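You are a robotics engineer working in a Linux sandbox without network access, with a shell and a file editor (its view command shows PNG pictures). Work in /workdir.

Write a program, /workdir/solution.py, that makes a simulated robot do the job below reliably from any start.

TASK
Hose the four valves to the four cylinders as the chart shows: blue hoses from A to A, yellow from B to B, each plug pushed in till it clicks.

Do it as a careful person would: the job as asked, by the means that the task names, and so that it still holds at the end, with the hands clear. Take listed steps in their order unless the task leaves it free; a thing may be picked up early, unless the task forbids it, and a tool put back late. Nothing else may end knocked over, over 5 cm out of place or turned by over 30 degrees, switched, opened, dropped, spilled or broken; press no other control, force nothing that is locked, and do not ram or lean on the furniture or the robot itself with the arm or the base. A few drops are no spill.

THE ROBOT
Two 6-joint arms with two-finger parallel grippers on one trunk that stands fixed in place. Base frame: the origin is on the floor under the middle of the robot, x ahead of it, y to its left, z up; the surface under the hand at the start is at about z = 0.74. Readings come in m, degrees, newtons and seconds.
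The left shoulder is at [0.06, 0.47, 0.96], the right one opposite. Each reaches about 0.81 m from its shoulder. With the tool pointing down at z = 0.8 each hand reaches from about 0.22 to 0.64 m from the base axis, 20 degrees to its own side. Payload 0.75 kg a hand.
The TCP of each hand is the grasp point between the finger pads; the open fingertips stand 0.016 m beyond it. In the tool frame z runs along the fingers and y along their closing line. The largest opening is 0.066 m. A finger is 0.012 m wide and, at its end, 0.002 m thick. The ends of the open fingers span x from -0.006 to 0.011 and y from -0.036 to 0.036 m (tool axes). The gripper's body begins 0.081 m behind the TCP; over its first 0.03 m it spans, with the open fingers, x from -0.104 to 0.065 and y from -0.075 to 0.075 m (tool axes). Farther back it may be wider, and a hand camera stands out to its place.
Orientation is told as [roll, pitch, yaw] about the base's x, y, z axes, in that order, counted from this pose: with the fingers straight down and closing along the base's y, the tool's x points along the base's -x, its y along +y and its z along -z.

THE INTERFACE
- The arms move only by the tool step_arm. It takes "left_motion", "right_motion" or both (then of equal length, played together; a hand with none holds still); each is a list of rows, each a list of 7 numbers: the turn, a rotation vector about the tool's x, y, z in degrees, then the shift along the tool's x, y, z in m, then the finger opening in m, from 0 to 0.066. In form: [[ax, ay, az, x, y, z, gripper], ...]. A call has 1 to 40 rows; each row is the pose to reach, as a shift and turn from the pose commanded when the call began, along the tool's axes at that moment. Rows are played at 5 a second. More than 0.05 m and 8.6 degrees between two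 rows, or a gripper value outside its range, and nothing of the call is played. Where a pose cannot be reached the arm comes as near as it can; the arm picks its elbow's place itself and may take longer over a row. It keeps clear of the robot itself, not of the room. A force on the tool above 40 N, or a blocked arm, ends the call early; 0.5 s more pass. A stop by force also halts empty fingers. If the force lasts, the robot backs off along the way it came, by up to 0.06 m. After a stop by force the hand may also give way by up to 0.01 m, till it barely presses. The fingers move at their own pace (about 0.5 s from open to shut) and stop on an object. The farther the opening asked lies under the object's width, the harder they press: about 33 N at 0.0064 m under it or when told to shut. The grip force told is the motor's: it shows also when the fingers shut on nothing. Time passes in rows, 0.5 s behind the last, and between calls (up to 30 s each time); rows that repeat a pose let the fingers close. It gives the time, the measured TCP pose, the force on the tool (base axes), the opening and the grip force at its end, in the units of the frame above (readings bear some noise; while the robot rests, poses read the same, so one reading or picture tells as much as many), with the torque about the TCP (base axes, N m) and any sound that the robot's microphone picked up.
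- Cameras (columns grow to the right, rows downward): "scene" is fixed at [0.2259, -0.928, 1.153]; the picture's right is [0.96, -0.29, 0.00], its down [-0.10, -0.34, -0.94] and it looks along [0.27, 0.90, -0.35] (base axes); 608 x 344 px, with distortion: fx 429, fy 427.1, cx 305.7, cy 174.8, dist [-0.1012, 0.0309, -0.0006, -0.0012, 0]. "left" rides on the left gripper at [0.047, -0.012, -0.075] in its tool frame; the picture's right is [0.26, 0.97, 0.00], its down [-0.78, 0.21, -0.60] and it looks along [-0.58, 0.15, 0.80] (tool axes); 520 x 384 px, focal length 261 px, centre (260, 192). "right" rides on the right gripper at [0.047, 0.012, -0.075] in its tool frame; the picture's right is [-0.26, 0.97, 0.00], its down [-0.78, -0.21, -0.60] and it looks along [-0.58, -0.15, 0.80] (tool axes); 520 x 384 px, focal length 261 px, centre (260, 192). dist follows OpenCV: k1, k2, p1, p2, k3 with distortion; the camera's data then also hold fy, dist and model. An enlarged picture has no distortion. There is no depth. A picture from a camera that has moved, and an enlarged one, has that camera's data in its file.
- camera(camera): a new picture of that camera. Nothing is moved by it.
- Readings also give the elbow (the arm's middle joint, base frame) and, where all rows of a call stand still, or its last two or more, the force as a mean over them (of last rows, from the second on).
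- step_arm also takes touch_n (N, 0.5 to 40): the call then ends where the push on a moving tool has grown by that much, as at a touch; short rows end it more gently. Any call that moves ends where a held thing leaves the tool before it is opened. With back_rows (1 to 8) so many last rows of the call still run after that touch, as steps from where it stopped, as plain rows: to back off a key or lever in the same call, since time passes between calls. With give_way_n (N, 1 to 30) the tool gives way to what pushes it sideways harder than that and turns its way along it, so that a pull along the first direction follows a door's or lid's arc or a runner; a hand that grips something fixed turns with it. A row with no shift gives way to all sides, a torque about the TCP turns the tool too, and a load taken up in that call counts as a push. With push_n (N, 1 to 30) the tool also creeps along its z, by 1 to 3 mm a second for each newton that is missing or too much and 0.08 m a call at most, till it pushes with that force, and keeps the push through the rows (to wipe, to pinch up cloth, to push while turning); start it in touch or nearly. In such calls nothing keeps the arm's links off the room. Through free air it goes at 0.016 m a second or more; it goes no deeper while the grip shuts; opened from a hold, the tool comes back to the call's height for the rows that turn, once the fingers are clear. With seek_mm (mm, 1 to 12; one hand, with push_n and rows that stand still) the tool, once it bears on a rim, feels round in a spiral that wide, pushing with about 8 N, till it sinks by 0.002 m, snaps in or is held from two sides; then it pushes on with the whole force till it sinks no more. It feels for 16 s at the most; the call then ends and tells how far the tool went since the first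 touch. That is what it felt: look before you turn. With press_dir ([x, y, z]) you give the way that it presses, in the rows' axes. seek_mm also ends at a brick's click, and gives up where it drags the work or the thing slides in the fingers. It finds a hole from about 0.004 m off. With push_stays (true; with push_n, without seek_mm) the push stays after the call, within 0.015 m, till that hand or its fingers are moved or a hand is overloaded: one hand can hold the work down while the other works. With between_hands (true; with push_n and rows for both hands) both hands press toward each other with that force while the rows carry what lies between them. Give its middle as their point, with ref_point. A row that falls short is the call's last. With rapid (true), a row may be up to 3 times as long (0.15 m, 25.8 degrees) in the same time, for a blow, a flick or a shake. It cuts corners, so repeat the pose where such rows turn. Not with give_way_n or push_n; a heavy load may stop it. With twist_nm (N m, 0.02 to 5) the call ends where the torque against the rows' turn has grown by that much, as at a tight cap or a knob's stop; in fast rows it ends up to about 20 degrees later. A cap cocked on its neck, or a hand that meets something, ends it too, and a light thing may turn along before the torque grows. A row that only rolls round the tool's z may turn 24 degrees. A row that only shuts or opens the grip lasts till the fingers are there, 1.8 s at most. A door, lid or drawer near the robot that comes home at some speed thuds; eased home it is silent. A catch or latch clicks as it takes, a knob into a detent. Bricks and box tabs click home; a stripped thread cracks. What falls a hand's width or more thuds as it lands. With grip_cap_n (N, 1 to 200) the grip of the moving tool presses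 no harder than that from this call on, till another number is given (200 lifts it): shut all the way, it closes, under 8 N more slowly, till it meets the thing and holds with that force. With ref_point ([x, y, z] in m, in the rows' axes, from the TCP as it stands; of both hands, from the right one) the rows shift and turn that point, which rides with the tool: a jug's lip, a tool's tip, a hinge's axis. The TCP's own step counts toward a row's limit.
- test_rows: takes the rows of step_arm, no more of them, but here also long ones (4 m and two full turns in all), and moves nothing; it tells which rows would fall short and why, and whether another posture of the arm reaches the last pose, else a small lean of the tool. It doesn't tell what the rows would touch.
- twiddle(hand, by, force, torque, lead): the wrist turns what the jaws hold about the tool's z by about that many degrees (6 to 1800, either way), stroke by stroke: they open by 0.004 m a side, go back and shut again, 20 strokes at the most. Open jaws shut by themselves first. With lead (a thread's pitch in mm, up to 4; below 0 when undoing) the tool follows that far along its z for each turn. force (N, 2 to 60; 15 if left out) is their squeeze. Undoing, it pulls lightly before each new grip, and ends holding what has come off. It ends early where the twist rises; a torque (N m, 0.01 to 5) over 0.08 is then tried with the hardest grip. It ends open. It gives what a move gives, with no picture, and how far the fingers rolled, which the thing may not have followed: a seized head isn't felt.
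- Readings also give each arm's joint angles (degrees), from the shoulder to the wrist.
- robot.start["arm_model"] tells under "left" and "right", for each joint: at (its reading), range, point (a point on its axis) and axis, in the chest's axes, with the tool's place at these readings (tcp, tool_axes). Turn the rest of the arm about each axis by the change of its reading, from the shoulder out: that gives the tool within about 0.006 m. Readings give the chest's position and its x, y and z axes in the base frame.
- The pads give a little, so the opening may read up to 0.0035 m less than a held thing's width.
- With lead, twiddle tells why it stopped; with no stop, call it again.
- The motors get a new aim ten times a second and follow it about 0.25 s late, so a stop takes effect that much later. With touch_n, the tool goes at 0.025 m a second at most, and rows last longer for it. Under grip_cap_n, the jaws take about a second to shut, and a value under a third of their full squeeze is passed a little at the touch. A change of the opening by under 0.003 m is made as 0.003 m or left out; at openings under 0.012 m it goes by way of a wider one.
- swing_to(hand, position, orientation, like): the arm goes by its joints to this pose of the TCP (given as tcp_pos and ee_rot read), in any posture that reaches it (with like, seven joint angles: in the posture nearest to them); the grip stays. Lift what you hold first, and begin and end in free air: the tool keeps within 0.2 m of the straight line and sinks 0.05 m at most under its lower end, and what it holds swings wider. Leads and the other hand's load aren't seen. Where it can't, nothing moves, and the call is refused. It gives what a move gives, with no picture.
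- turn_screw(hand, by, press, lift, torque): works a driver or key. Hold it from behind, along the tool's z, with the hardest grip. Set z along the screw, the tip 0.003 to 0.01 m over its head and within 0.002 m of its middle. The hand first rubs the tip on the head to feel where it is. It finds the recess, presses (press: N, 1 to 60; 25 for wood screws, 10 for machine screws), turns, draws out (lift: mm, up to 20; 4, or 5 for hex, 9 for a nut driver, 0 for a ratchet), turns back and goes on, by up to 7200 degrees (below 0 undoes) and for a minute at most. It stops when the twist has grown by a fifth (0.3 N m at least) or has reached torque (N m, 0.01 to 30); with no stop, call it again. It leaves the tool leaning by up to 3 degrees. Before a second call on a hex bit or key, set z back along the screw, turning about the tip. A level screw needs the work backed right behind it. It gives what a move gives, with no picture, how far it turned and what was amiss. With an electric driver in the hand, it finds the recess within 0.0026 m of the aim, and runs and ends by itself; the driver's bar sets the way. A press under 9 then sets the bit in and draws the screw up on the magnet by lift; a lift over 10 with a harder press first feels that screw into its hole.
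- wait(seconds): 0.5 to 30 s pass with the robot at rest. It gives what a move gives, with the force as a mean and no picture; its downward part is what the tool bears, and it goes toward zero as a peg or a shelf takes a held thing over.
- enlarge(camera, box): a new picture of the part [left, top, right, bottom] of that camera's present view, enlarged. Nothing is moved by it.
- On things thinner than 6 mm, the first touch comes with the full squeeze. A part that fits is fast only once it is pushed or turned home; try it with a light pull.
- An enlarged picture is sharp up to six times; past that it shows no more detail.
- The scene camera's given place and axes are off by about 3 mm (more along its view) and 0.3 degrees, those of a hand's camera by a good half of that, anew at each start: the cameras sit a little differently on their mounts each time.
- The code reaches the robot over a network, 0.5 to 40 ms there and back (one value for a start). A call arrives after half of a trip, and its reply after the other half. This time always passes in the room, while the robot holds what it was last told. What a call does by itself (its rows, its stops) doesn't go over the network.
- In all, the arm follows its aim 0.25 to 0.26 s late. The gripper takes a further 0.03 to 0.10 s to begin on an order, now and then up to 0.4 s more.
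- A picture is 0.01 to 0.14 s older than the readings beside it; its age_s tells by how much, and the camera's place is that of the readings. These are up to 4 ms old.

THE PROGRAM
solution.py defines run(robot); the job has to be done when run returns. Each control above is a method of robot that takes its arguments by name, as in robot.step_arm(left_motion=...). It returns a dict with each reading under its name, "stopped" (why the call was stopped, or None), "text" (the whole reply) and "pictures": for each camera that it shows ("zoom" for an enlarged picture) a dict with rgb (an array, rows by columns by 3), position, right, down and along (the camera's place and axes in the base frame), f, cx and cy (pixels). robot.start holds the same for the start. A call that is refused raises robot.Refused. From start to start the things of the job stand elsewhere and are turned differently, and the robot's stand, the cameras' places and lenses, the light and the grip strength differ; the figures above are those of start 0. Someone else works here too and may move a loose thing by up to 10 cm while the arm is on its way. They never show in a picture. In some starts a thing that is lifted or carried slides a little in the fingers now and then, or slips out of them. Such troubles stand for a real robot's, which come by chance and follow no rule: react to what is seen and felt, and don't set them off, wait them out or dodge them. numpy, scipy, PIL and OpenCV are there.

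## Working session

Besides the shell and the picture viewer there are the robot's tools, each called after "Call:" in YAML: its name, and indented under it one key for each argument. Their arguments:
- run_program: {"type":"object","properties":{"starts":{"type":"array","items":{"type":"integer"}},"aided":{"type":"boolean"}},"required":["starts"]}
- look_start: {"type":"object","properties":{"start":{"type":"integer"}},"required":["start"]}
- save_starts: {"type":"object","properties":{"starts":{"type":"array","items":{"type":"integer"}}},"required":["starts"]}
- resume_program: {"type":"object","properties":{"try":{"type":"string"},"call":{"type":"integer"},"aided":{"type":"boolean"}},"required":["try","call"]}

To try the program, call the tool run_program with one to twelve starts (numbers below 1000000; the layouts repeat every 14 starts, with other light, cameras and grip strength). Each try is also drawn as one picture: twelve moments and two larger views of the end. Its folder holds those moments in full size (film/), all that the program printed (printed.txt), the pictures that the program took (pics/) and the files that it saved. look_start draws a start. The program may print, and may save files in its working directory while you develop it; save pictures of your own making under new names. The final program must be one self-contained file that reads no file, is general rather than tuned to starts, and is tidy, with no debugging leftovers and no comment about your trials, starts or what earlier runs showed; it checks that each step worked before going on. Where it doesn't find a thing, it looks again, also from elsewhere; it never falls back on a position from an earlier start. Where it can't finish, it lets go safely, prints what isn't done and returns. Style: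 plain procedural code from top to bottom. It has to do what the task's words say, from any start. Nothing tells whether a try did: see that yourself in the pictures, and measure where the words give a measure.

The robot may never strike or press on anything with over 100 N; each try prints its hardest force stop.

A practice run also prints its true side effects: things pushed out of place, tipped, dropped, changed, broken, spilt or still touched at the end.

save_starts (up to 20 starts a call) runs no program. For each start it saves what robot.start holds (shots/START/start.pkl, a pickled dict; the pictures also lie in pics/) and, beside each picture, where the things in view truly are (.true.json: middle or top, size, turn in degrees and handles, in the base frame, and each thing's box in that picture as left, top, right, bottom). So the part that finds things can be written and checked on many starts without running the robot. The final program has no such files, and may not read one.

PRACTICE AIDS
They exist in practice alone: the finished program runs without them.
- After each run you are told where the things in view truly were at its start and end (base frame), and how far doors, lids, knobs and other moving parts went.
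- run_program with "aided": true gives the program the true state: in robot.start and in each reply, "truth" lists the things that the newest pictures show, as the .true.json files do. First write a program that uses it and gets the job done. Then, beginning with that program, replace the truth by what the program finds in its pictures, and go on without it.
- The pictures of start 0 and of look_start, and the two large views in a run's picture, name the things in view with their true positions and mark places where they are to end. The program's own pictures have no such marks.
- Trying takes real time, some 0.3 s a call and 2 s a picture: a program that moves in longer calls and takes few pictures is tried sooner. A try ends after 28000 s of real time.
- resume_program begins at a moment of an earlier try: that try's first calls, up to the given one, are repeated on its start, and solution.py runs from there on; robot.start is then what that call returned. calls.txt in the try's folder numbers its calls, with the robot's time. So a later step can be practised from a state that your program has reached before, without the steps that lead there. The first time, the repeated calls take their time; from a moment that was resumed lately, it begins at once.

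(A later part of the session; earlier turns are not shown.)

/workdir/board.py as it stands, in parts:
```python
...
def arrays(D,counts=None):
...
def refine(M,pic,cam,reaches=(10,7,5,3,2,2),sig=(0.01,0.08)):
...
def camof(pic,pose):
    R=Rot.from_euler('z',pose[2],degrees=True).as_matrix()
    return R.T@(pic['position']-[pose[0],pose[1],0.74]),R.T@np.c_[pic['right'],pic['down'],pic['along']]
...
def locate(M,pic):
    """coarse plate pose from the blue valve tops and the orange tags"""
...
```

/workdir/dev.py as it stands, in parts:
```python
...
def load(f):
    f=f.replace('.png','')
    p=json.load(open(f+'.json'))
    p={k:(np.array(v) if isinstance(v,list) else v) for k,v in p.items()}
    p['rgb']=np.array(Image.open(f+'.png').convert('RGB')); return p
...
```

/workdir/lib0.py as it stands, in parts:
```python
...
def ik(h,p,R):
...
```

```bash
cd /workdir; ls runs/009*; cat > cal.py <<'EOF'
from dev import *
from board import *
from lib0 import *
import pickle,sys
from scipy.optimize import least_squares
M=arrays(D)
for d in sys.argv[1:]:
    pose,start,log=pickle.load(open(d+'/log.pkl','rb')); out=[]
    for h,q,qc,m,F,Mo,pic in log:
        ps=locate(M,pic)[1]
        c=[refine(M,pic,camof(pic,ps+[dx,dy,0])) for dx,dy in ((0,0),(.008,0),(-.008,0),(0,.008),(0,-.008))]
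        cam,info=max(c,key=lambda x:x[1]['good'])
        Cr=np.c_[pic['right'],pic['down'],pic['along']]; R=Cr@cam[1].T
        qq=min(ik(h,*m),key=lambda x:np.abs(x-q).sum())
        print(h,q,info['n'],int(info['good']),np.round(Rot.from_matrix(R).as_rotvec(degrees=True),1),pic['position']-R@cam[0])
        if info['good']>0.4*info['n']: out.append((h,qq,qc,F,Mo,m[1].T@(pic['position']-m[0]),m[1].T@Cr,cam))
    pickle.dump((pose,out),open(d+'/obs.pkl','wb'))
EOF
python3 cal.py runs/009_start3 runs/009_start5 | awk 'NR%4==0'
```

```text
runs/009_start3:
calls.txt
film
film.png
log.pkl
pics
printed.txt
solution.py

runs/009_start5:
calls.txt
film
film.png
pics
printed.txt
solution.py
left [ 45.5  36.8  54.6  18.3  74.5 -48.7] 811 733 [ 0.3 -0.6  0.5] [ 0.3078 -0.1014  0.7388]
left [ 64.8  13.8  97.  -14.8  40.1  -4.6] 900 728 [-0.6 -0.6 -0.3] [ 0.3046 -0.1063  0.7438]
left [ 66.4  28.3  88.9 -25.3  30.6  34.4] 805 598 [-0.9 -0.4 -0.6] [ 0.3021 -0.1074  0.7439]
left [ 79.7  33.1  82.6 -47.7  45.2 101.5] 868 267 [-1.2  0.2 -1. ] [ 0.3071 -0.1108  0.7454]
right [ 51.1 -14.9 131.9 -29.2  33.8 -56.8] 817 756 [-5.5 -2.1  2.8] [ 0.3179 -0.1233  0.7285]
right [ 44.1 -13.  134.9   4.3  26.8   1. ] 843 736 [-5.3 -0.9  4.3] [ 0.3042 -0.1207  0.7243]
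right [47.2 31.5 61.8 -0.2 92.3 28.5] 927 733 [-5.6 -1.5  2.5] [ 0.3191 -0.132   0.7378]
right [ 71.4 -10.9 143.2 -67.5  27.7 130.7] 870 225 [-1.9  1.2  7.9] [ 0.383  -0.1027  0.7457]Traceback (most recent call last):
  File "/workdir/cal.py", line 8, in <module>
    pose,start,log=pickle.load(open(d+'/log.pkl','rb')); out=[]
                               ~~~~^^^^^^^^^^^^^^^^^^^
FileNotFoundError: [Errno 2] No such file or directory: 'runs/009_start5/log.pkl'
```

```bash
cd /workdir && ls && cat lib0.py && cat board.py
```

```text
D.pkl
D2.pkl
board.py
cal.py
dev.py
fitdims.py
lib0.py
lib1.py
lib2.py
m.png
m_scene.png
mont.py
pics
plug.py
runs
shots
solution.py
start0
t.py
import numpy as np, cv2
from scipy.spatial.transform import Rotation as Rot
R0=np.diag([-1.,1.,-1.])
def rpy2R(rpy): return Rot.from_euler('xyz',rpy,degrees=True).as_matrix()@R0
def R2rpy(R): return Rot.from_matrix(R@R0.T).as_euler('xyz',degrees=True)
def Rx(a): c,s=np.cos(np.radians(a)),np.sin(np.radians(a)); return np.array([[1,0,0],[0,c,-s],[0,s,c]])
def Ry(a): c,s=np.cos(np.radians(a)),np.sin(np.radians(a)); return np.array([[c,0,s],[0,1,0],[-s,0,c]])
def Rz(a): c,s=np.cos(np.radians(a)),np.sin(np.radians(a)); return np.array([[c,-s,0],[s,c,0],[0,0,1]])
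SG={'left':-1,'right':1}
LO=np.array([-175,-104,2,-175,-105,-175.]);HI=np.array([175,70,178,175,126,175.])
def fk(h,q):
    s=SG[h]; p=np.array([0.06,-0.47*s,0.96])
    R=Rz(s*q[0])@Ry(q[1]); p=p+R@[0.0595,0,0.3]
    R=R@Ry(q[2]); p=p+R@[0,0,0.3]
    R=R@Rz(s*q[3])@Ry(q[4])@Rz(s*q[5])
    return p+R@[0,0,0.1998],R
def ik(h,p,R):
    s=SG[h]; w=np.array(p)-R[:,2]*0.1998-[0.06,-0.47*s,0.96]
    L1=np.hypot(0.0595,0.3);L2=0.3;off=np.degrees(np.arctan2(0.0595,0.3))
    d=np.linalg.norm(w); c=(d*d-L1*L1-L2*L2)/(2*L1*L2)
    if abs(c)>1: return []
    e=np.arccos(c); q1=np.degrees(np.arctan2(w[1],w[0]))
    a=np.degrees(np.arctan2(np.hypot(w[0],w[1]),w[2])-np.arctan2(L2*np.sin(e),L1+L2*np.cos(e)))
    q2=a-off; q4=np.degrees(e)+off
    M=(Rz(q1)@Ry(q2+q4)).T@R
    b=np.degrees(np.arccos(np.clip(M[2,2],-1,1))); a5=np.degrees(np.arctan2(M[1,2],M[0,2])); a7=np.degrees(np.arctan2(M[2,1],-M[2,0]))
    wr=lambda x:(x+180)%360-180
    out=[np.array([s*q1,q2,q4,s*a5,b,s*a7]),np.array([s*q1,q2,q4,s*wr(a5+180),-b,s*wr(a7+180)])]
    return [q for q in out if (q>=LO).all() and (q<=HI).all()]
def tool(z,xhint):
    z=np.array(z,float);z/=np.linalg.norm(z);x=np.array(xhint,float);x-=z*(x@z);x/=np.linalg.norm(x)
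    return np.c_[x,np.cross(z,x),z]
import numpy as np, cv2
from scipy.spatial.transform import Rotation as Rot
D={'px0': 0.0, 'px1': 296.4, 'py': 162.0, 'pz': 6, 'mx0': 31.4, 'mx1': 107.0, 'my': 97.2, 'mz': 14.8, 'vx0': 33.5, 'vx1': 105.0, 'vw': 13.7, 'vz': 35.7, 'vp': 48.0, 'sx0': 5.6, 'lx0': 8.3, 'lx1': 28.7, 'lw': 13.3, 'vb': 46.5, 'va': 92.5, 'vt': 53.0, 'ca': 166.5, 'cb': 244.6, 'cp': 80.0, 'ct': 54.3, 'cw': 14.7, 'cl': 11.8, 'cz': 35.4, 'ox0': 199.5, 'ox1': 221.8, 'ow': 28.2, 'oz': 35.8, 'rc': 8.1, 'rh': 3.4, 'ty': 116.1, 'tb': 46.5, 'ta': 92.5, 'ts': 9.2, 'sy': 147.8, 'sx1': 13.6, 'sx2': 109.5, 'sr': 5.1, 'sz': 9.4, 'ua': 166.6, 'ub': 281.1, 'uy': 27.0, 'us': 8.2, 'br': 11.8}
COL=dict(table=(115,118,118),plate=(105,103,100),metal=(150,148,145),blue=(40,90,145),black=(25,25,25),white=(200,198,190),orange=(215,175,135),collar=(185,185,183),hole=(70,70,70),steel=(95,92,88))
def model(D):
    d=type('D',(),D); B=[];C=[]
    B.append((d.px0,d.px1,-d.py,d.py,0,d.pz,'plate'))
    B.append((d.mx0,d.mx1,-d.my,d.my,d.pz,d.mz,'metal'))
    for k in (1.5,.5,-.5,-1.5):
        y=k*d.vp
        B.append((d.vx0,d.vx1,y-d.vw,y+d.vw,d.mz,d.vz,'blue'))
        B.append((d.sx0,d.vx0,y-d.vw,y+d.vw,d.mz-4,d.vz,'black'))
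        B.append((d.lx0,d.lx1,y-d.lw,y+d.lw,d.vz,d.vz+.1,'white'))
        ports=[(d.vb,y,d.vz,d.vt),(d.va,y,d.vz,d.vt)]
        y=k*d.cp
        for x,u in ((d.ca,d.ua),(d.cb,d.ub)):
            B.append((x-d.cl,x+d.cl,y-d.cw,y+d.cw,d.pz,d.cz,'metal')); ports.append((x,y,d.cz,d.ct))
            B.append((u-d.us,u+d.us,y+d.uy-d.us,y+d.uy+d.us,d.pz,d.pz+.1,'white'))
        B.append((d.ca+d.cl,d.cb-d.cl,y-d.br,y+d.br,d.pz+5,d.cz-6,'barrel'))
        B.append((d.ox0,d.ox1,y-d.ow,y+d.ow,d.oz-.5,d.oz,'orange'))
        for x,y,z0,z1 in ports:
            C+=[(x,y,d.rc-.4,z0,z1-2.5,'steel'),(x,y,d.rc,z1-2.5,z1,'collar'),(x,y,d.rh,z1,z1+.05,'hole')]
    for s in (-1,1):
        for x in (d.tb,d.ta): B.append((x-d.ts,x+d.ts,s*d.ty-d.ts,s*d.ty+d.ts,d.pz,d.pz+.1,'white'))
        for x in (d.sx1,d.sx2): C.append((x,s*d.sy,d.sr,d.pz,d.sz,'black'))
    return B,C
COL['barrel']=COL['metal']
def arrays(D,counts=None):
    B,C=model(D)
    P=[];T=[];W=[]
    cnt=[]
    for i,(x0,x1,y0,y1,z0,z1,c) in enumerate(B):
        if c=='barrel': continue
        cs=np.array([[x0,y0,z1],[x1,y0,z1],[x1,y1,z1],[x0,y1,z1]],float)
        for a,b in zip(cs,np.roll(cs,-1,0)):
            n=counts[len(cnt)] if counts else max(3,int(np.linalg.norm(b-a)/(12 if c=='plate' else 4))); cnt.append(n)
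            for t in (np.arange(n)+1)/(n+1): P.append(a+(b-a)*t);T.append((b-a)/np.linalg.norm(b-a));W.append(i)
    for i,(x,y,r,z0,z1,c) in enumerate(C):
        if c=='steel': continue
        for a in np.arange(12)*np.pi/6:
            P.append([x+r*np.cos(a),y+r*np.sin(a),z1]);T.append([-np.sin(a),np.cos(a),0]);W.append(len(B)+i)
    return dict(B=np.array([b[:6] for b in B])/1000,C=np.array([c[:5] for c in C])/1000,col=np.array([COL[b[-1]] for b in B+C]+[COL['table']],float),
                name=np.array([b[-1] for b in B+C]+['table']),P=np.array(P)/1000,T=np.array(T),W=np.array(W),cnt=cnt)
def cast(M,o,d):
    d=np.where(np.abs(d)<1e-9,1e-9,d); inv=1/d
    a=(M['B'][:,0::2]-o)[None]*inv[:,None]; b=(M['B'][:,1::2]-o)[None]*inv[:,None]
    lo=np.minimum(a,b); t0=lo.max(2); t1=np.maximum(a,b).min(2)
    tb=np.where((t0<=t1)&(t0>0),t0,np.inf); topb=lo[:,:,2]>=t0
    q=o[:2]-M['C'][:,:2]; A=(d[:,:2]**2).sum(1)[:,None]; Bq=d[:,:2]@q.T; disc=Bq**2-A*((q**2).sum(1)-M['C'][:,2]**2)
    root=np.sqrt(np.maximum(disc,0)); za=(M['C'][:,3]-o[2])*inv[:,2:]; zb=(M['C'][:,4]-o[2])*inv[:,2:]
    zl=np.minimum(za,zb); t0=np.maximum((-Bq-root)/A,zl); t1=np.minimum((-Bq+root)/A,np.maximum(za,zb))
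    tc=np.where((disc>0)&(t0<=t1)&(t0>0),t0,np.inf)
    t=np.c_[tb,tc,np.full(len(d),1e3)]; k=t.argmin(1); i=np.arange(len(d))
    return t[i,k],k,np.c_[topb,zl>=t0,np.ones(len(d),bool)][i,k]
def shade(M,o,d):
    t,k,top=cast(M,o,d); return M['col'][k]*np.where(top,1,0.65)[:,None],k
def pix(pic,cam,P):
    X=(P-cam[0])@cam[1]; return X[...,:2]/X[...,2:]*pic['f']+[pic['cx'],pic['cy']]
def rays(pic,cam,u):
    return np.c_[(u-[pic['cx'],pic['cy']])/pic['f'],np.ones(len(u))]@cam[1].T
def sample(img,u):
    u=(u-0.5).astype(np.float32); return cv2.remap(img,u[...,0],u[...,1],cv2.INTER_LINEAR,borderMode=cv2.BORDER_REPLICATE)
def visible(M,pic,cam):
    H,W=pic['rgb'].shape[:2]; P=M['P']; X=(P-cam[0])@cam[1]; u=pix(pic,cam,P)
    i=np.where((X[:,2]>0.02)&(u[:,0]>4)&(u[:,0]<W-4)&(u[:,1]>4)&(u[:,1]<H-4))[0]
    i=i[cast(M,cam[0],P[i]-cam[0])[0]>0.995]
    t=pix(pic,cam,P[i]+M['T'][i]*1e-4)-u[i]; t/=np.linalg.norm(t,axis=1)[:,None]; n=np.c_[t[:,1],-t[:,0]]
    a,ka=shade(M,cam[0],rays(pic,cam,u[i]+n*1.2)); b,kb=shade(M,cam[0],rays(pic,cam,u[i]-n*1.2))
    e=np.log(a+15)-np.log(b+15); ok=np.linalg.norm(e,axis=1)>0.5
    ok&=~(np.isin(M['name'][ka],['metal','barrel','plate','table'])&np.isin(M['name'][kb],['metal','barrel','plate','table']))
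    return i[ok],n[ok],e[ok]
def search(img,u,n,e,reach):
    s=np.arange(-reach-2,reach+2.01,0.5); v=sample(img,u[:,None]+s[None,:,None]*n[:,None])
    lin=v[:,4:]-v[:,:-4]; g=np.log(v[:,4:]+15)-np.log(v[:,:-4]+15); s=s[2:-2]; en=np.linalg.norm(e,axis=1)
    sc=np.einsum('ijk,ik->ij',g,e/en[:,None]); sc=sc-0.5*np.sqrt(np.maximum((g**2).sum(2)-sc**2,0))
    k=np.clip((np.minimum(sc,0.45*en[:,None])*(1-0.5*(s/reach)**2)*((sc>=np.roll(sc,1,1))&(sc>=np.roll(sc,-1,1)))).argmax(1),1,len(s)-2); i=np.arange(len(u))
    q=sc[i,k]; lin=np.einsum('ijk,ik->ij',lin,e)
    k=np.clip(np.where(np.abs(np.arange(len(s))-k[:,None])<=2,lin,-np.inf).argmax(1),1,len(s)-2)
    a,b,c=lin[i,k-1],lin[i,k],lin[i,k+1]
    off=s[k]+0.5*np.clip(0.5*(a-c)/np.minimum(a-2*b+c,-1e-6),-1,1)
    return off,np.clip((q/en-0.08)/0.2,0,1)
def logimg(pic,s=0.8): return cv2.GaussianBlur(np.log(pic['rgb'].astype(np.float32)+15),(0,0),s)
def nudge(cam,x,c):
    R=Rot.from_rotvec(x[3:]).as_matrix(); return c+R@(cam[0]-c)+x[:3],R@cam[1]
def refine(M,pic,cam,reaches=(10,7,5,3,2,2),sig=(0.01,0.08)):
    img=cv2.GaussianBlur(pic['rgb'].astype(np.float32),(0,0),0.7); tot=np.zeros(6)
    for reach in reaches:
        i,n,e=visible(M,pic,cam); P=M['P'][i]; u=pix(pic,cam,P); off,w0=search(img,u,n,e,reach)
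        goal=u+n*off[:,None]; c=P.mean(0)
        for it in range(4):
            u=pix(pic,cam,P); r=((goal-u)*n).sum(1)
            J=np.stack([((pix(pic,nudge(cam,x*1e-5,c),P)-u)*n).sum(1)/1e-5 for x in np.eye(6)],1)
            w=w0/(1+(r/(reach*(0.6 if it<2 else 0.3)))**2)**2
            L=np.diag(np.repeat((reach/np.array(sig))**2,3))
            x=np.linalg.solve(J.T@(J*w[:,None])+L,J.T@(w*r)-L@tot); tot+=x; cam=nudge(cam,x,c)
    good=(np.abs(r)<1)*w0
    return cam,dict(n=len(i),good=good.sum(),rms=np.sqrt((w*r*r).sum()/w.sum()),i=i,nrm=n,goal=goal,w=w)
def camof(pic,pose):
    R=Rot.from_euler('z',pose[2],degrees=True).as_matrix()
    return R.T@(pic['position']-[pose[0],pose[1],0.74]),R.T@np.c_[pic['right'],pic['down'],pic['along']]
def draw(M,pic,cam,info,s=2):
    a=cv2.resize(pic['rgb'],None,fx=s,fy=s,interpolation=cv2.INTER_CUBIC)
    for u,w in zip(pix(pic,cam,M['P'][info['i']]),info['w']):
        cv2.circle(a,(int(u[0]*s),int(u[1]*s)),1,(0,255,0) if w>0.3 else (255,0,0),-1)
    return a
def locate(M,pic):
    """coarse plate pose from the blue valve tops and the orange tags"""
    res=0.004; xs=np.arange(0.1,0.9,res); ys=np.arange(-0.45,0.45,res)
    G=np.stack(np.meshgrid(xs,ys,[0.775],indexing='ij'),-1)[:,:,0]
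    cam=(pic['position'],np.c_[pic['right'],pic['down'],pic['along']])
    u=pix(pic,cam,G); H,W=pic['rgb'].shape[:2]
    ins=(u[...,0]>0)&(u[...,0]<W)&(u[...,1]>0)&(u[...,1]<H)&((G-cam[0])@cam[1][:,2]>0.02)
    L=sample(logimg(pic),u); ch=L[...,2]-L[...,0]; ch-=np.median(ch[ins])
    blue=np.clip((ch-0.3)/0.2,0,1)*ins; orange=np.clip((-ch-0.12)/0.1,0,1)*(ch>-0.7)*ins
    best=(-1e9,)
    n=48; g=np.arange(-n,n+1)*res; X,Y=np.meshgrid(g,g,indexing='ij')
    for yaw in np.arange(-40,41,2.):
        c,s=np.cos(np.radians(yaw)),np.sin(np.radians(yaw)); x=c*X+s*Y+0.14; y=-s*X+c*Y; sc=0
        for name,m in (('blue',blue),('orange',orange)):
            T=np.zeros(X.shape,np.float32)
            for b in M['B'][M['name'][:len(M['B'])]==name]: T[(x>b[0])&(x<b[1])&(y>b[2])&(y<b[3])]=1
            T=cv2.GaussianBlur(T,(0,0),1); T-=0.8*cv2.GaussianBlur(T,(0,0),4)
            sc=sc+cv2.filter2D(m.astype(np.float32),-1,T,borderType=cv2.BORDER_CONSTANT)
        k=np.unravel_index(sc.argmax(),sc.shape)
        if sc[k]>best[0]: best=(sc[k],np.array([xs[k[0]]-0.14*c,ys[k[1]]-0.14*s,yaw]))
    return best
def undist(pic):
    if 'dist' not in pic: return pic
    K=np.array([[pic['f'],0,pic['cx']],[0,pic['fy'],pic['cy']],[0,0,1]]); N=K.copy(); N[1,1]=pic['f']
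    q={k:v for k,v in pic.items() if k!='dist'}; q['rgb']=cv2.undistort(pic['rgb'],K,pic['dist'],None,N); return q
```

```bash
cd /workdir && cat lib2.py && cat plug.py && cat cal.py && cat dev.py && cat mont.py && nproc && free -g
```

```text
import time,pickle
np.set_printoptions(precision=4,suppress=True,linewidth=150)
class S: pass
st=S()
DOWN=np.array([0,0,-1.]); UP=-DOWN
BAND=np.array([0.28,0.8,0.55,0.28,0.3,0.42])
OTHER={'left':'right','right':'left'}
def init(robot,cmd=None):
    st.robot=robot; st.r=robot.start; st.cmd={h:meas(h) for h in SG}; st.op={h:robot.start[h+'_opening'] for h in SG}
    st.fix={h:np.zeros(6) for h in SG}
def meas(h): return np.array(st.r[h+'_tcp_pos']),rpy2R(st.r[h+'_ee_rot'])
def qs(h): return np.delete(st.r[h+'_joint angles'],2)
def near(h,p,R,q0):
    c=ik(h,p,R)
    return min(c,key=lambda q:np.abs(q-q0).sum()) if c else None
def qcmd(h):
    q=near(h,*st.cmd[h],qs(h)); return qs(h) if q is None else q
def sag(h,q):
    r=np.linalg.norm((fk(h,q)[0]-[0.06,-0.47*SG[h],0])[:2])
    return np.array([0,-1.45*r/0.62,-0.3,0,-0.45,0])
def turn(A,B): return Rot.from_matrix(A.T@B).as_rotvec(degrees=True)
def play(paths,**k):
    n=max(len(p) for p in paths.values())
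    for a in range(0,n,40):
        args={}
        for h,path in paths.items():
            path=(list(path)+[path[-1]]*(n-len(path)))[a:a+40]; p0,R0_=st.cmd[h]
            args[h+'_motion']=[[float(x) for x in np.r_[turn(R0_,R),R0_.T@(p-p0),st.op[h]]] for p,R in path]; st.cmd[h]=path[-1]
        st.r=st.robot.step_arm(**args,**k)
        if st.r['stopped']:
            print('STOP',st.r['stopped'])
            for h in paths: st.cmd[h]=meas(h)
            break
    return st.r
def jpath(h,qa,qb,v=0.03,w=7,n=1):
    fine=[fk(h,qa+(qb-qa)*t) for t in np.linspace(0,1,11)]
    n=max(n,int(np.ceil(10*max(max(np.linalg.norm(a[0]-b[0])/v,np.linalg.norm(turn(a[1],b[1]))/w) for a,b in zip(fine,fine[1:])))),int(np.abs(qb-qa).max()/12))
    return [fk(h,qa+(qb-qa)*i/n) for i in range(1,n+1)]
def cpath(a,b,v=0.03,w=7):
    rv=turn(a[1],b[1]); n=max(1,int(np.ceil(max(np.linalg.norm(b[0]-a[0])/v,np.linalg.norm(rv)/w))))
    return [(a[0]+(b[0]-a[0])*i/n,a[1]@Rot.from_rotvec(rv*i/n,degrees=True).as_matrix()) for i in range(1,n+1)]
def solve(h,p,R):
    c=ik(h,p,R); assert c,(h,p,R2rpy(R))
    return min(c,key=lambda q:abs(q[3]))
def fly(goals,v=0.03,**k):
    qb={h:solve(h,*g) for h,g in goals.items()}; qb={h:q+sag(h,q) for h,q in qb.items()}
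    n=max(len(jpath(h,qcmd(h),qb[h],v)) for h in goals)
    return play({h:jpath(h,qcmd(h),qb[h],v,n=n) for h in goals},**k)
def shift(h,d,v=0.03,**k):
    return play({h:cpath(st.cmd[h],(st.cmd[h][0]+d,st.cmd[h][1]),v)},**k)
def grip(h,op,n=4,**k):
    st.op[h]=op; return play({h:[st.cmd[h]]*n},**k)
def settle(h,p,R,along,tol=0.001,tries=3):
    qt=near(h,p,R,qs(h)); d=np.where(near(h,p-0.005*np.array(along),R,qt)<=qt,1,-1)
    lag=sag(h,qt)+BAND*d
    for i in range(tries):
        qc=qt+lag; ahead=(qs(h)-qt)*d>-0.3
        pre=qc-d*np.where(ahead,2*BAND+0.5,0.5)
        play({h:jpath(h,qcmd(h),pre,0.02,n=2)+[fk(h,pre)]+jpath(h,pre,qc,0.01,n=4)+[fk(h,qc)]})
        qm=near(h,*meas(h),qs(h)); err=meas(h)[0]-p
        print('  settle',i,np.round(err*1000,1),np.round(qt-qm,2),d)
        lag=qc-qm
        if np.linalg.norm(err)<tol or st.r['stopped']: break
def zoom(c,box): return st.robot.enlarge(camera=c,box=[int(b) for b in box])['pictures']['zoom']
def proj(pic,P):
    d=np.asarray(P)-pic['position']; z=d@pic['along']
    return np.stack([pic['cx']+pic['f']*(d@pic['right'])/z,pic['cy']+pic['f']*(d@pic['down'])/z],-1)
SCENE=dict(position=np.array([0.2259,-0.928,1.153]),right=np.array([0.9568,-0.2907,0.0]),down=np.array([-0.1027,-0.3381,-0.9355]),along=np.array([0.2719,0.8951,-0.3534]),f=429,cx=305.7,cy=174.8)
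def zoomat(P,half):
    pic=st.robot.start['pictures'].get('scene',SCENE); u=proj(pic,P); s=half*pic['f']/((np.asarray(P)-pic['position'])@pic['along'])
    return zoom('scene',[max(0,u[0]-s*1.77),max(0,u[1]-s),min(608,u[0]+s*1.77),min(344,u[1]+s)])
def grip_R(a,side,th):
    a=np.array(a,float); side=np.array(side,float); c,s=np.cos(np.radians(th)),np.sin(np.radians(th))
    return tool(c*a+s*side,s*a-c*side)
def port(n):
    k={'1':1.5,'2':.5,'3':-.5,'4':-1.5,'S':1.5,'H':.5,'J':-.5,'P':-1.5}[n[0]]
    if n[0].isdigit(): return np.array([D['va' if n[1]=='A' else 'vb'],k*D['vp'],D['vt']])/1000
    return np.array([D['ca' if n[1]=='A' else 'cb'],k*D['cp'],D['ct']])/1000
def heading(h,P):
    u=np.array([P[0]-0.06,P[1]+0.47*SG[h],0]); return u/np.linalg.norm(u)
def track(h,M,pose):
    pic=st.robot.camera(camera=h)['pictures'][h]
    c=[refine(M,pic,camof(pic,np.array(pose)+[dx,dy,0])) for dx in (-.008,0,.008) for dy in (-.008,0,.008)]
    cam,info=max(c,key=lambda x:x[1]['good'])
    R=np.c_[pic['right'],pic['down'],pic['along']]@cam[1].T
    print('track',info['n'],int(info['good']),np.round(Rot.from_matrix(R).as_rotvec(degrees=True),1),pic['position']-R@cam[0])
    return R,pic['position']-R@cam[0]
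def tell(h):
    r=st.r; print('   ',r['time_s'],r['stopped'],r[h+'_tcp_pos'],r[h+'_ee_rot'],r[h+'_force'],r[h+'_opening'],[l for l in r['text'].split('\n') if not l.startswith(('left','right','chest','time'))],[k for k in r if not k.startswith(('left','right','chest','time'))])
PL=dict(r=6.6,half=11.0,rs=3.0,tip=20.5,back=20.5,c0=4.2,c1=2.5)
def unit(v): v=np.asarray(v,float); return v/np.linalg.norm(v,axis=-1,keepdims=True)
def view(pic): return pic['position'],np.c_[pic['right'],pic['down'],pic['along']]
def tint(rgb,colour):
    r,g,b=np.moveaxis(rgb.astype(np.float32),-1,0)
    return b-r if colour=='blue' else np.minimum(r,1.25*g)-b
def colour_map(pic,colour):
    rgb=cv2.GaussianBlur(pic['rgb'].astype(np.float32),(0,0),0.8)
    return np.clip((tint(rgb,colour)/(rgb.max(2)+20)-0.3)/0.2,0,1)
def outline(o,c,a,L=PL):
    """points, tangents, outward directions and kind (0 sleeve side, 1 sleeve rim, 2 steel) of a plug's outline seen from o"""
    mm=1e-3; v=o-c; d=v-a*(v@a); e2=unit(d); e1=np.cross(a,e2); P=[];T=[];O=[];K=[]
    for s0,s1,r0,r1,n,k in ((1-L['half'],L['half']-1,L['r'],L['r'],10,0),(L['half']+4,L['tip']-1.5,L['rs'],L['rs'],4,2),(-L['half']-3,1-L['back'],L['c0']-.5,L['c1']+.2,4,2)):
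        for side in (-1,1):
            for s,r in zip(np.linspace(s0,s1,n)*mm,np.linspace(r0,r1,n)*mm):
                f=r/np.linalg.norm(d); P.append(c+s*a+r*(side*np.sqrt(1-f*f)*e1+f*e2)); T.append(a);O.append(side*e1);K.append(k)
    for end,s,r,k in ((1,L['half'],L['r'],1),(-1,L['half'],L['r'],1),(1,L['tip'],L['rs']-.5,2)):
        facing=(v-end*s*mm*a)@a*end>0
        for t in np.radians(np.linspace(-66,66,12 if k==1 else 4)):
            if k==1 and facing and abs(r*np.sin(t))<(L['rs'] if end>0 else L['c0'])+.3: continue
            g=-1 if facing else 1
            P.append(c+end*s*mm*a+r*mm*(np.sin(t)*e1+g*np.cos(t)*e2));T.append(np.cos(t)*e1-g*np.sin(t)*e2);O.append(end*a);K.append(k)
    return np.array(P),np.array(T),np.array(O),np.array(K)
def hull(pic,c,a,s0,s1,r):
    e1=unit(np.cross(a,c-pic['position'])); e2=np.cross(a,e1); t=np.arange(16)*np.pi/8
    ring=r*1e-3*(np.cos(t)[:,None]*e1+np.sin(t)[:,None]*e2)
    return cv2.convexHull(pix(pic,view(pic),np.r_[c+s0*1e-3*a+ring,c+s1*1e-3*a+ring]).astype(np.float32))[:,0]
def spot_plug(pic,colour,c,a,reach,turns=(0,),scales=(1,)):
    """best match of the sleeve's silhouette within reach (m) of c"""
    o,C=view(pic); m=colour_map(pic,colour); z=(c-o)@C[:,2]; k=min(1,14/(0.013*pic['f']/z))
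    m=cv2.resize(m,None,fx=k,fy=k,interpolation=cv2.INTER_AREA); u0=pix(pic,(o,C),c); ray=unit(c-o)
    Y,X=np.mgrid[:m.shape[0],:m.shape[1]]; far=np.hypot((X+.5)/k-u0[0],(Y+.5)/k-u0[1])/(reach*pic['f']/z); best=(-9,)
    for sc in scales:
        for t in turns:
            ci=o+(c-o)*sc; ai=Rot.from_rotvec(ray*t,degrees=True).apply(a); n=int(45*max(1,1/sc)); parts=[]
            for s0,s1,r in ((-11,11,6.5),(-13.5,13.5,9),(-20,20,3),(-28,-22,2)):
                T=np.zeros((2*n+1,2*n+1),np.uint8); cv2.fillConvexPoly(T,np.int32(((hull(pic,ci,ai,s0,s1,r)-u0)*k+n)*16),255,cv2.LINE_AA,4); parts.append(T/255.)
            ring=np.clip(parts[1]-parts[0],0,1); steel=np.clip(parts[2]-parts[0],0,1)
            T=parts[0]/parts[0].sum()-0.7*ring/ring.sum()-0.3*steel/max(steel.sum(),1)+0.15*parts[3]/parts[3].sum()
            s=np.where(far<1,cv2.filter2D(m,-1,T.astype(np.float32),borderType=cv2.BORDER_CONSTANT)-0.1*far**2,-9); j=np.unravel_index(s.argmax(),s.shape)
            if s[j]>best[0]:
                r=unit(rays(pic,(o,C),np.array([[j[1]+.5,j[0]+.5]])/k)[0]); best=(float(s[j]),o+r*z*sc/(r@C[:,2]),ai)
    return best
def fit_plug(pic,colour,c,a,prior,held=False,L=PL,reaches=(2.0,1.4,1.0,0.7,0.5)):
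    """refines centre and axis on the outline; prior(c,a) gives residuals in sigmas"""
    cam=view(pic); rgb=cv2.GaussianBlur(pic['rgb'].astype(np.float32),(0,0),0.8); img=np.dstack([tint(rgb,colour),rgb.mean(2),rgb.max(2)]); H,W=img.shape[:2]
    ppm=pic['f']/((c-cam[0])@cam[1][:,2])/1000; noise=max(0.5,0.12*ppm)
    for reach in reaches:
        reach=max(2,reach*ppm); P,T,O,K=outline(cam[0],c,a,L); u=pix(pic,cam,P)
        t=unit(pix(pic,cam,P+1e-5*T)-u); n=np.c_[t[:,1],-t[:,0]]; n*=np.sign(((pix(pic,cam,P+1e-5*O)-u)*n).sum(1))[:,None]
        s=np.arange(-reach-1.5,reach+1.6,0.5); v=sample(img,u[:,None]+s[None,:,None]*n[:,None]); g=v[:,:-4]-v[:,4:]; s=s[2:-2]
        level=v[:,:,2].max(1)[:,None]+20; sc=np.where((K<2)[:,None],g[...,0],np.abs(g[...,1]))/level
        k=np.clip((sc*(1-0.5*(s/reach)**2)).argmax(1),1,len(s)-2); i=np.arange(len(k)); A,B,C=sc[i,k-1],sc[i,k],sc[i,k+1]
        goal=u+n*(s[k]+0.5*np.clip(0.5*(A-C)/np.minimum(A-2*B+C,-1e-6),-1,1))[:,None]
        w0=np.clip((B-0.03)/0.08,0,1)*(u[:,0]>2)*(u[:,0]<W-2)*(u[:,1]>2)*(u[:,1]<H-2)*np.array([0.15 if held else 0.6,1,0.5])[K]
        e=np.linalg.svd(a[None])[2][1:]; c0,a0=c,a; x=np.zeros(5)
        def state(x):
            w=Rot.from_rotvec(x[3:]@e); return c0+x[:3],w.apply(a0),c0+x[:3]+w.apply(P-c0)
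        def res(x):
            ci,ai,Pi=state(x); return np.r_[((pix(pic,cam,Pi)-goal)*n).sum(1)/noise,prior(ci,ai)]
        for it in range(4):
            r=res(x); J=np.stack([(res(x+d*1e-6)-r)/1e-6 for d in np.eye(5)],1); re=r[:len(P)]*noise
            w=np.r_[0.4*w0/(1+(re/(reach*(0.7 if it<2 else 0.4)))**2)**2,np.ones(len(r)-len(P))]
            N=J.T@(J*w[:,None]); x=x-np.linalg.solve(N+1e-3*np.eye(5),J.T@(w*r))
        c,a,_=state(x)
    ok=(np.abs(re)<max(1.0,0.35*ppm))&(w0>0.05)
    return c,a,dict(good=ok[K<2].mean(),steel=ok[K==2].mean(),goal=goal,n=n,w=w[:len(P)],K=K,cov=np.linalg.inv(N+1e-3*np.eye(5)))
def draw_plug(pic,c,a,info,size=300):
    cam=view(pic); u0=pix(pic,cam,c); half=0.028*pic['f']/((c-cam[0])@cam[1][:,2]); s=size/2/half
    A=np.array([[s,0,size/2-s*(u0[0]-.5)],[0,s,size/2-s*(u0[1]-.5)]]); im=cv2.warpAffine(pic['rgb'],A,(size,size),flags=cv2.INTER_CUBIC)
    for u in pix(pic,cam,outline(cam[0],c,a)[0]): cv2.circle(im,np.int32((u-u0)*s+size/2),1,(255,0,0),-1)
    for u,w in zip(info['goal'],info['w']):
        if w>0.02: cv2.circle(im,np.int32((u-u0)*s+size/2),1,(0,255,0),-1)
    return im
from dev import *
from board import *
from lib0 import *
import pickle,sys
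from scipy.optimize import least_squares
M=arrays(D)
for d in sys.argv[1:]:
    pose,start,log=pickle.load(open(d+'/log.pkl','rb')); out=[]
    for h,q,qc,m,F,Mo,pic in log:
        ps=locate(M,pic)[1]
        c=[refine(M,pic,camof(pic,ps+[dx,dy,0])) for dx,dy in ((0,0),(.008,0),(-.008,0),(0,.008),(0,-.008))]
        cam,info=max(c,key=lambda x:x[1]['good'])
        Cr=np.c_[pic['right'],pic['down'],pic['along']]; R=Cr@cam[1].T
        qq=min(ik(h,*m),key=lambda x:np.abs(x-q).sum())
        print(h,q,info['n'],int(info['good']),np.round(Rot.from_matrix(R).as_rotvec(degrees=True),1),pic['position']-R@cam[0])
        if info['good']>0.4*info['n']: out.append((h,qq,qc,F,Mo,m[1].T@(pic['position']-m[0]),m[1].T@Cr,cam))
    pickle.dump((pose,out),open(d+'/obs.pkl','wb'))
import json, numpy as np, cv2
from PIL import Image
np.set_printoptions(precision=4,suppress=True,linewidth=150)
def load(f):
    f=f.replace('.png','')
    p=json.load(open(f+'.json'))
    p={k:(np.array(v) if isinstance(v,list) else v) for k,v in p.items()}
    p['rgb']=np.array(Image.open(f+'.png').convert('RGB')); return p
def proj(pic,P):
    d=np.asarray(P)-pic['position']; z=d@pic['along']
    return np.stack([pic['cx']+pic['f']*(d@pic['right'])/z,pic['cy']+pic['f']*(d@pic['down'])/z],-1)
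def ray(pic,u):
    return pic['along']+pic['right']*(u[0]-pic['cx'])/pic['f']+pic['down']*(u[1]-pic['cy'])/pic['f']
def onz(pic,u,z):
    r=ray(pic,u); return pic['position']+r*(z-pic['position'][2])/r[2]
def grid(f,s=2.5,out='m.png',box=None):
    im=Image.open(f).convert('RGB'); x0,y0=0,0
    if box: im=im.crop(box); x0,y0=box[:2]
    a=np.array(im.resize((int(im.width*s),int(im.height*s)),Image.BICUBIC))
    for x in range(-x0%50,im.width,50):
        for y in range(-y0%50,im.height,50):
            cv2.drawMarker(a,(int((x+.5)*s),int((y+.5)*s)),(255,0,0),cv2.MARKER_CROSS,6)
        cv2.putText(a,str(x+x0),(int(x*s),12),0,.4,(255,0,0))
    for y in range(-y0%50,im.height,50): cv2.putText(a,str(y+y0),(0,int(y*s)),0,.4,(255,0,0))
    Image.fromarray(a).save(out)
import sys
from PIL import Image, ImageDraw
def mont(files,out='/workdir/m.png',cols=3,scale=1.0):
    ims=[Image.open(f).convert('RGB') for f in files]
    w=int(max(i.width for i in ims)*scale);h=int(max(i.height for i in ims)*scale)
    W=Image.new('RGB',(w*cols,h*((len(ims)+cols-1)//cols)))
    for k,(i,f) in enumerate(zip(ims,files)):
        i=i.resize((int(i.width*scale),int(i.height*scale)),Image.LANCZOS)
        ImageDraw.Draw(i).text((2,2),f.split('/')[-1],fill=(255,0,255))
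        W.paste(i,((k%cols)*w,(k//cols)*h))
    W.save(out)
if __name__=='__main__':
    mont(sys.argv[3:],cols=int(sys.argv[1]),scale=float(sys.argv[2]))
2
               total        used        free      shared  buff/cache   available
Mem:               3           0           3           0           0           3
Swap:              0           0           0
```

```bash
cd /workdir && ls runs runs/009_start3 runs/009_start3/pics && sed -n '/^def run/,$p' solution.py
```

```text
runs:
002_start0
003_start0
004_start0
005_start0
006_start0
006_start1
006_start3
007_start0
008_start0
009_start3
009_start5

runs/009_start3:
calls.txt
film
film.png
log.pkl
obs.pkl
pics
printed.txt
solution.py

runs/009_start3/pics:
000_left.json
000_left.png
000_right.json
000_right.png
000_scene.json
000_scene.png
006_left.json
006_left.png
009_left.json
009_left.png
013_left.json
013_left.png
016_left.json
016_left.png
020_left.json
020_left.png
023_left.json
023_left.png
027_left.json
027_left.png
030_left.json
030_left.png
034_left.json
034_left.png
037_left.json
037_left.png
041_left.json
041_left.png
044_left.json
044_left.png
047_left.json
047_left.png
051_left.json
051_left.png
054_left.json
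054_left.png
058_left.json
058_left.png
063_right.json
063_right.png
066_right.json
066_right.png
070_right.json
070_right.png
073_right.json
073_right.png
077_right.json
077_right.png
080_right.json
080_right.png
084_right.json
084_right.png
087_right.json
087_right.png
091_right.json
091_right.png
094_right.json
094_right.png
098_right.json
098_right.png
101_right.json
101_right.png
104_right.json
104_right.png
108_right.json
108_right.png
111_right.json
111_right.png
115_right.json
115_right.png
121_right.json
121_right.png
122_zoom.json
122_zoom.png
def run(robot):
    init(robot); M=arrays(D); log=[]
    pose=np.median([locate(M,robot.start['pictures'][h])[1] for h in SG],0)
    for h in SG:
        g=([0.33,-0.35*SG[h],1.05],rpy2R([0,0,0])); st.r=robot.swing_to(hand=h,position=g[0],orientation=[0,0,0]); st.cmd[h]=(np.array(g[0]),g[1])
    rng=np.random.default_rng(1)
    for h in SG:
        goals=[]
        while len(goals)<16:
            T=np.array([pose[0]+0.11,pose[1],0.78]); u=heading(h,T)
            u=Rz(rng.uniform(-50,50))@u; th=rng.uniform(-15,45); R=grip_R(DOWN,u,th)@Rz(rng.uniform(-140,140) if len(goals)%2 else rng.uniform(-30,30))
            p=aim(h,R,T,(260,110),rng.uniform(0.22,0.36)); c=ik(h,p,R)
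            if c and p[2]>0.88 and p[0]<pose[0]+0.16 and p[0]>0.22 and abs(solve(h,p,R)[3])<80 and solve(h,p,R)[2]>30 and abs(solve(h,p,R)[4])>15 and (p+R@[-0.1,0,-0.1])[2]>0.9 and (p+R@[0.06,0,-0.07])[2]>0.88: goals.append((p,R))
        goals.sort(key=lambda g:solve(h,*g)[5])
        for g in goals:
            fly({h:g},v=0.045); grip(h,0.066,2)
            pic=robot.camera(camera=h)['pictures'][h]; log.append((h,qs(h),qcmd(h),meas(h),st.r[h+'_force'],st.r[h+'_moment'],pic))
        fly({h:([0.33,-0.35*SG[h],1.05],rpy2R([0,0,0]))},v=0.045)
    pickle.dump((pose,robot.start,log),open('log.pkl','wb'))
    h='right'
    C=[np.array(t['centre']) for t in robot.start['truth'] if t['name'].startswith('yellow hose plug')][0]
    R=grip_R([0,1,0],DOWN,55); fly({h:(C+[0,0,0.12],R)}); fly({h:(C+[0,-0.01,0.025],R)}); grip(h,0.066,2)
    pic=robot.camera(camera=h)['pictures'][h]; u=proj(pic,C); zoom(h,[u[0]-90,max(0,u[1]-66),u[0]+90,max(0,u[1]-66)+133])
```

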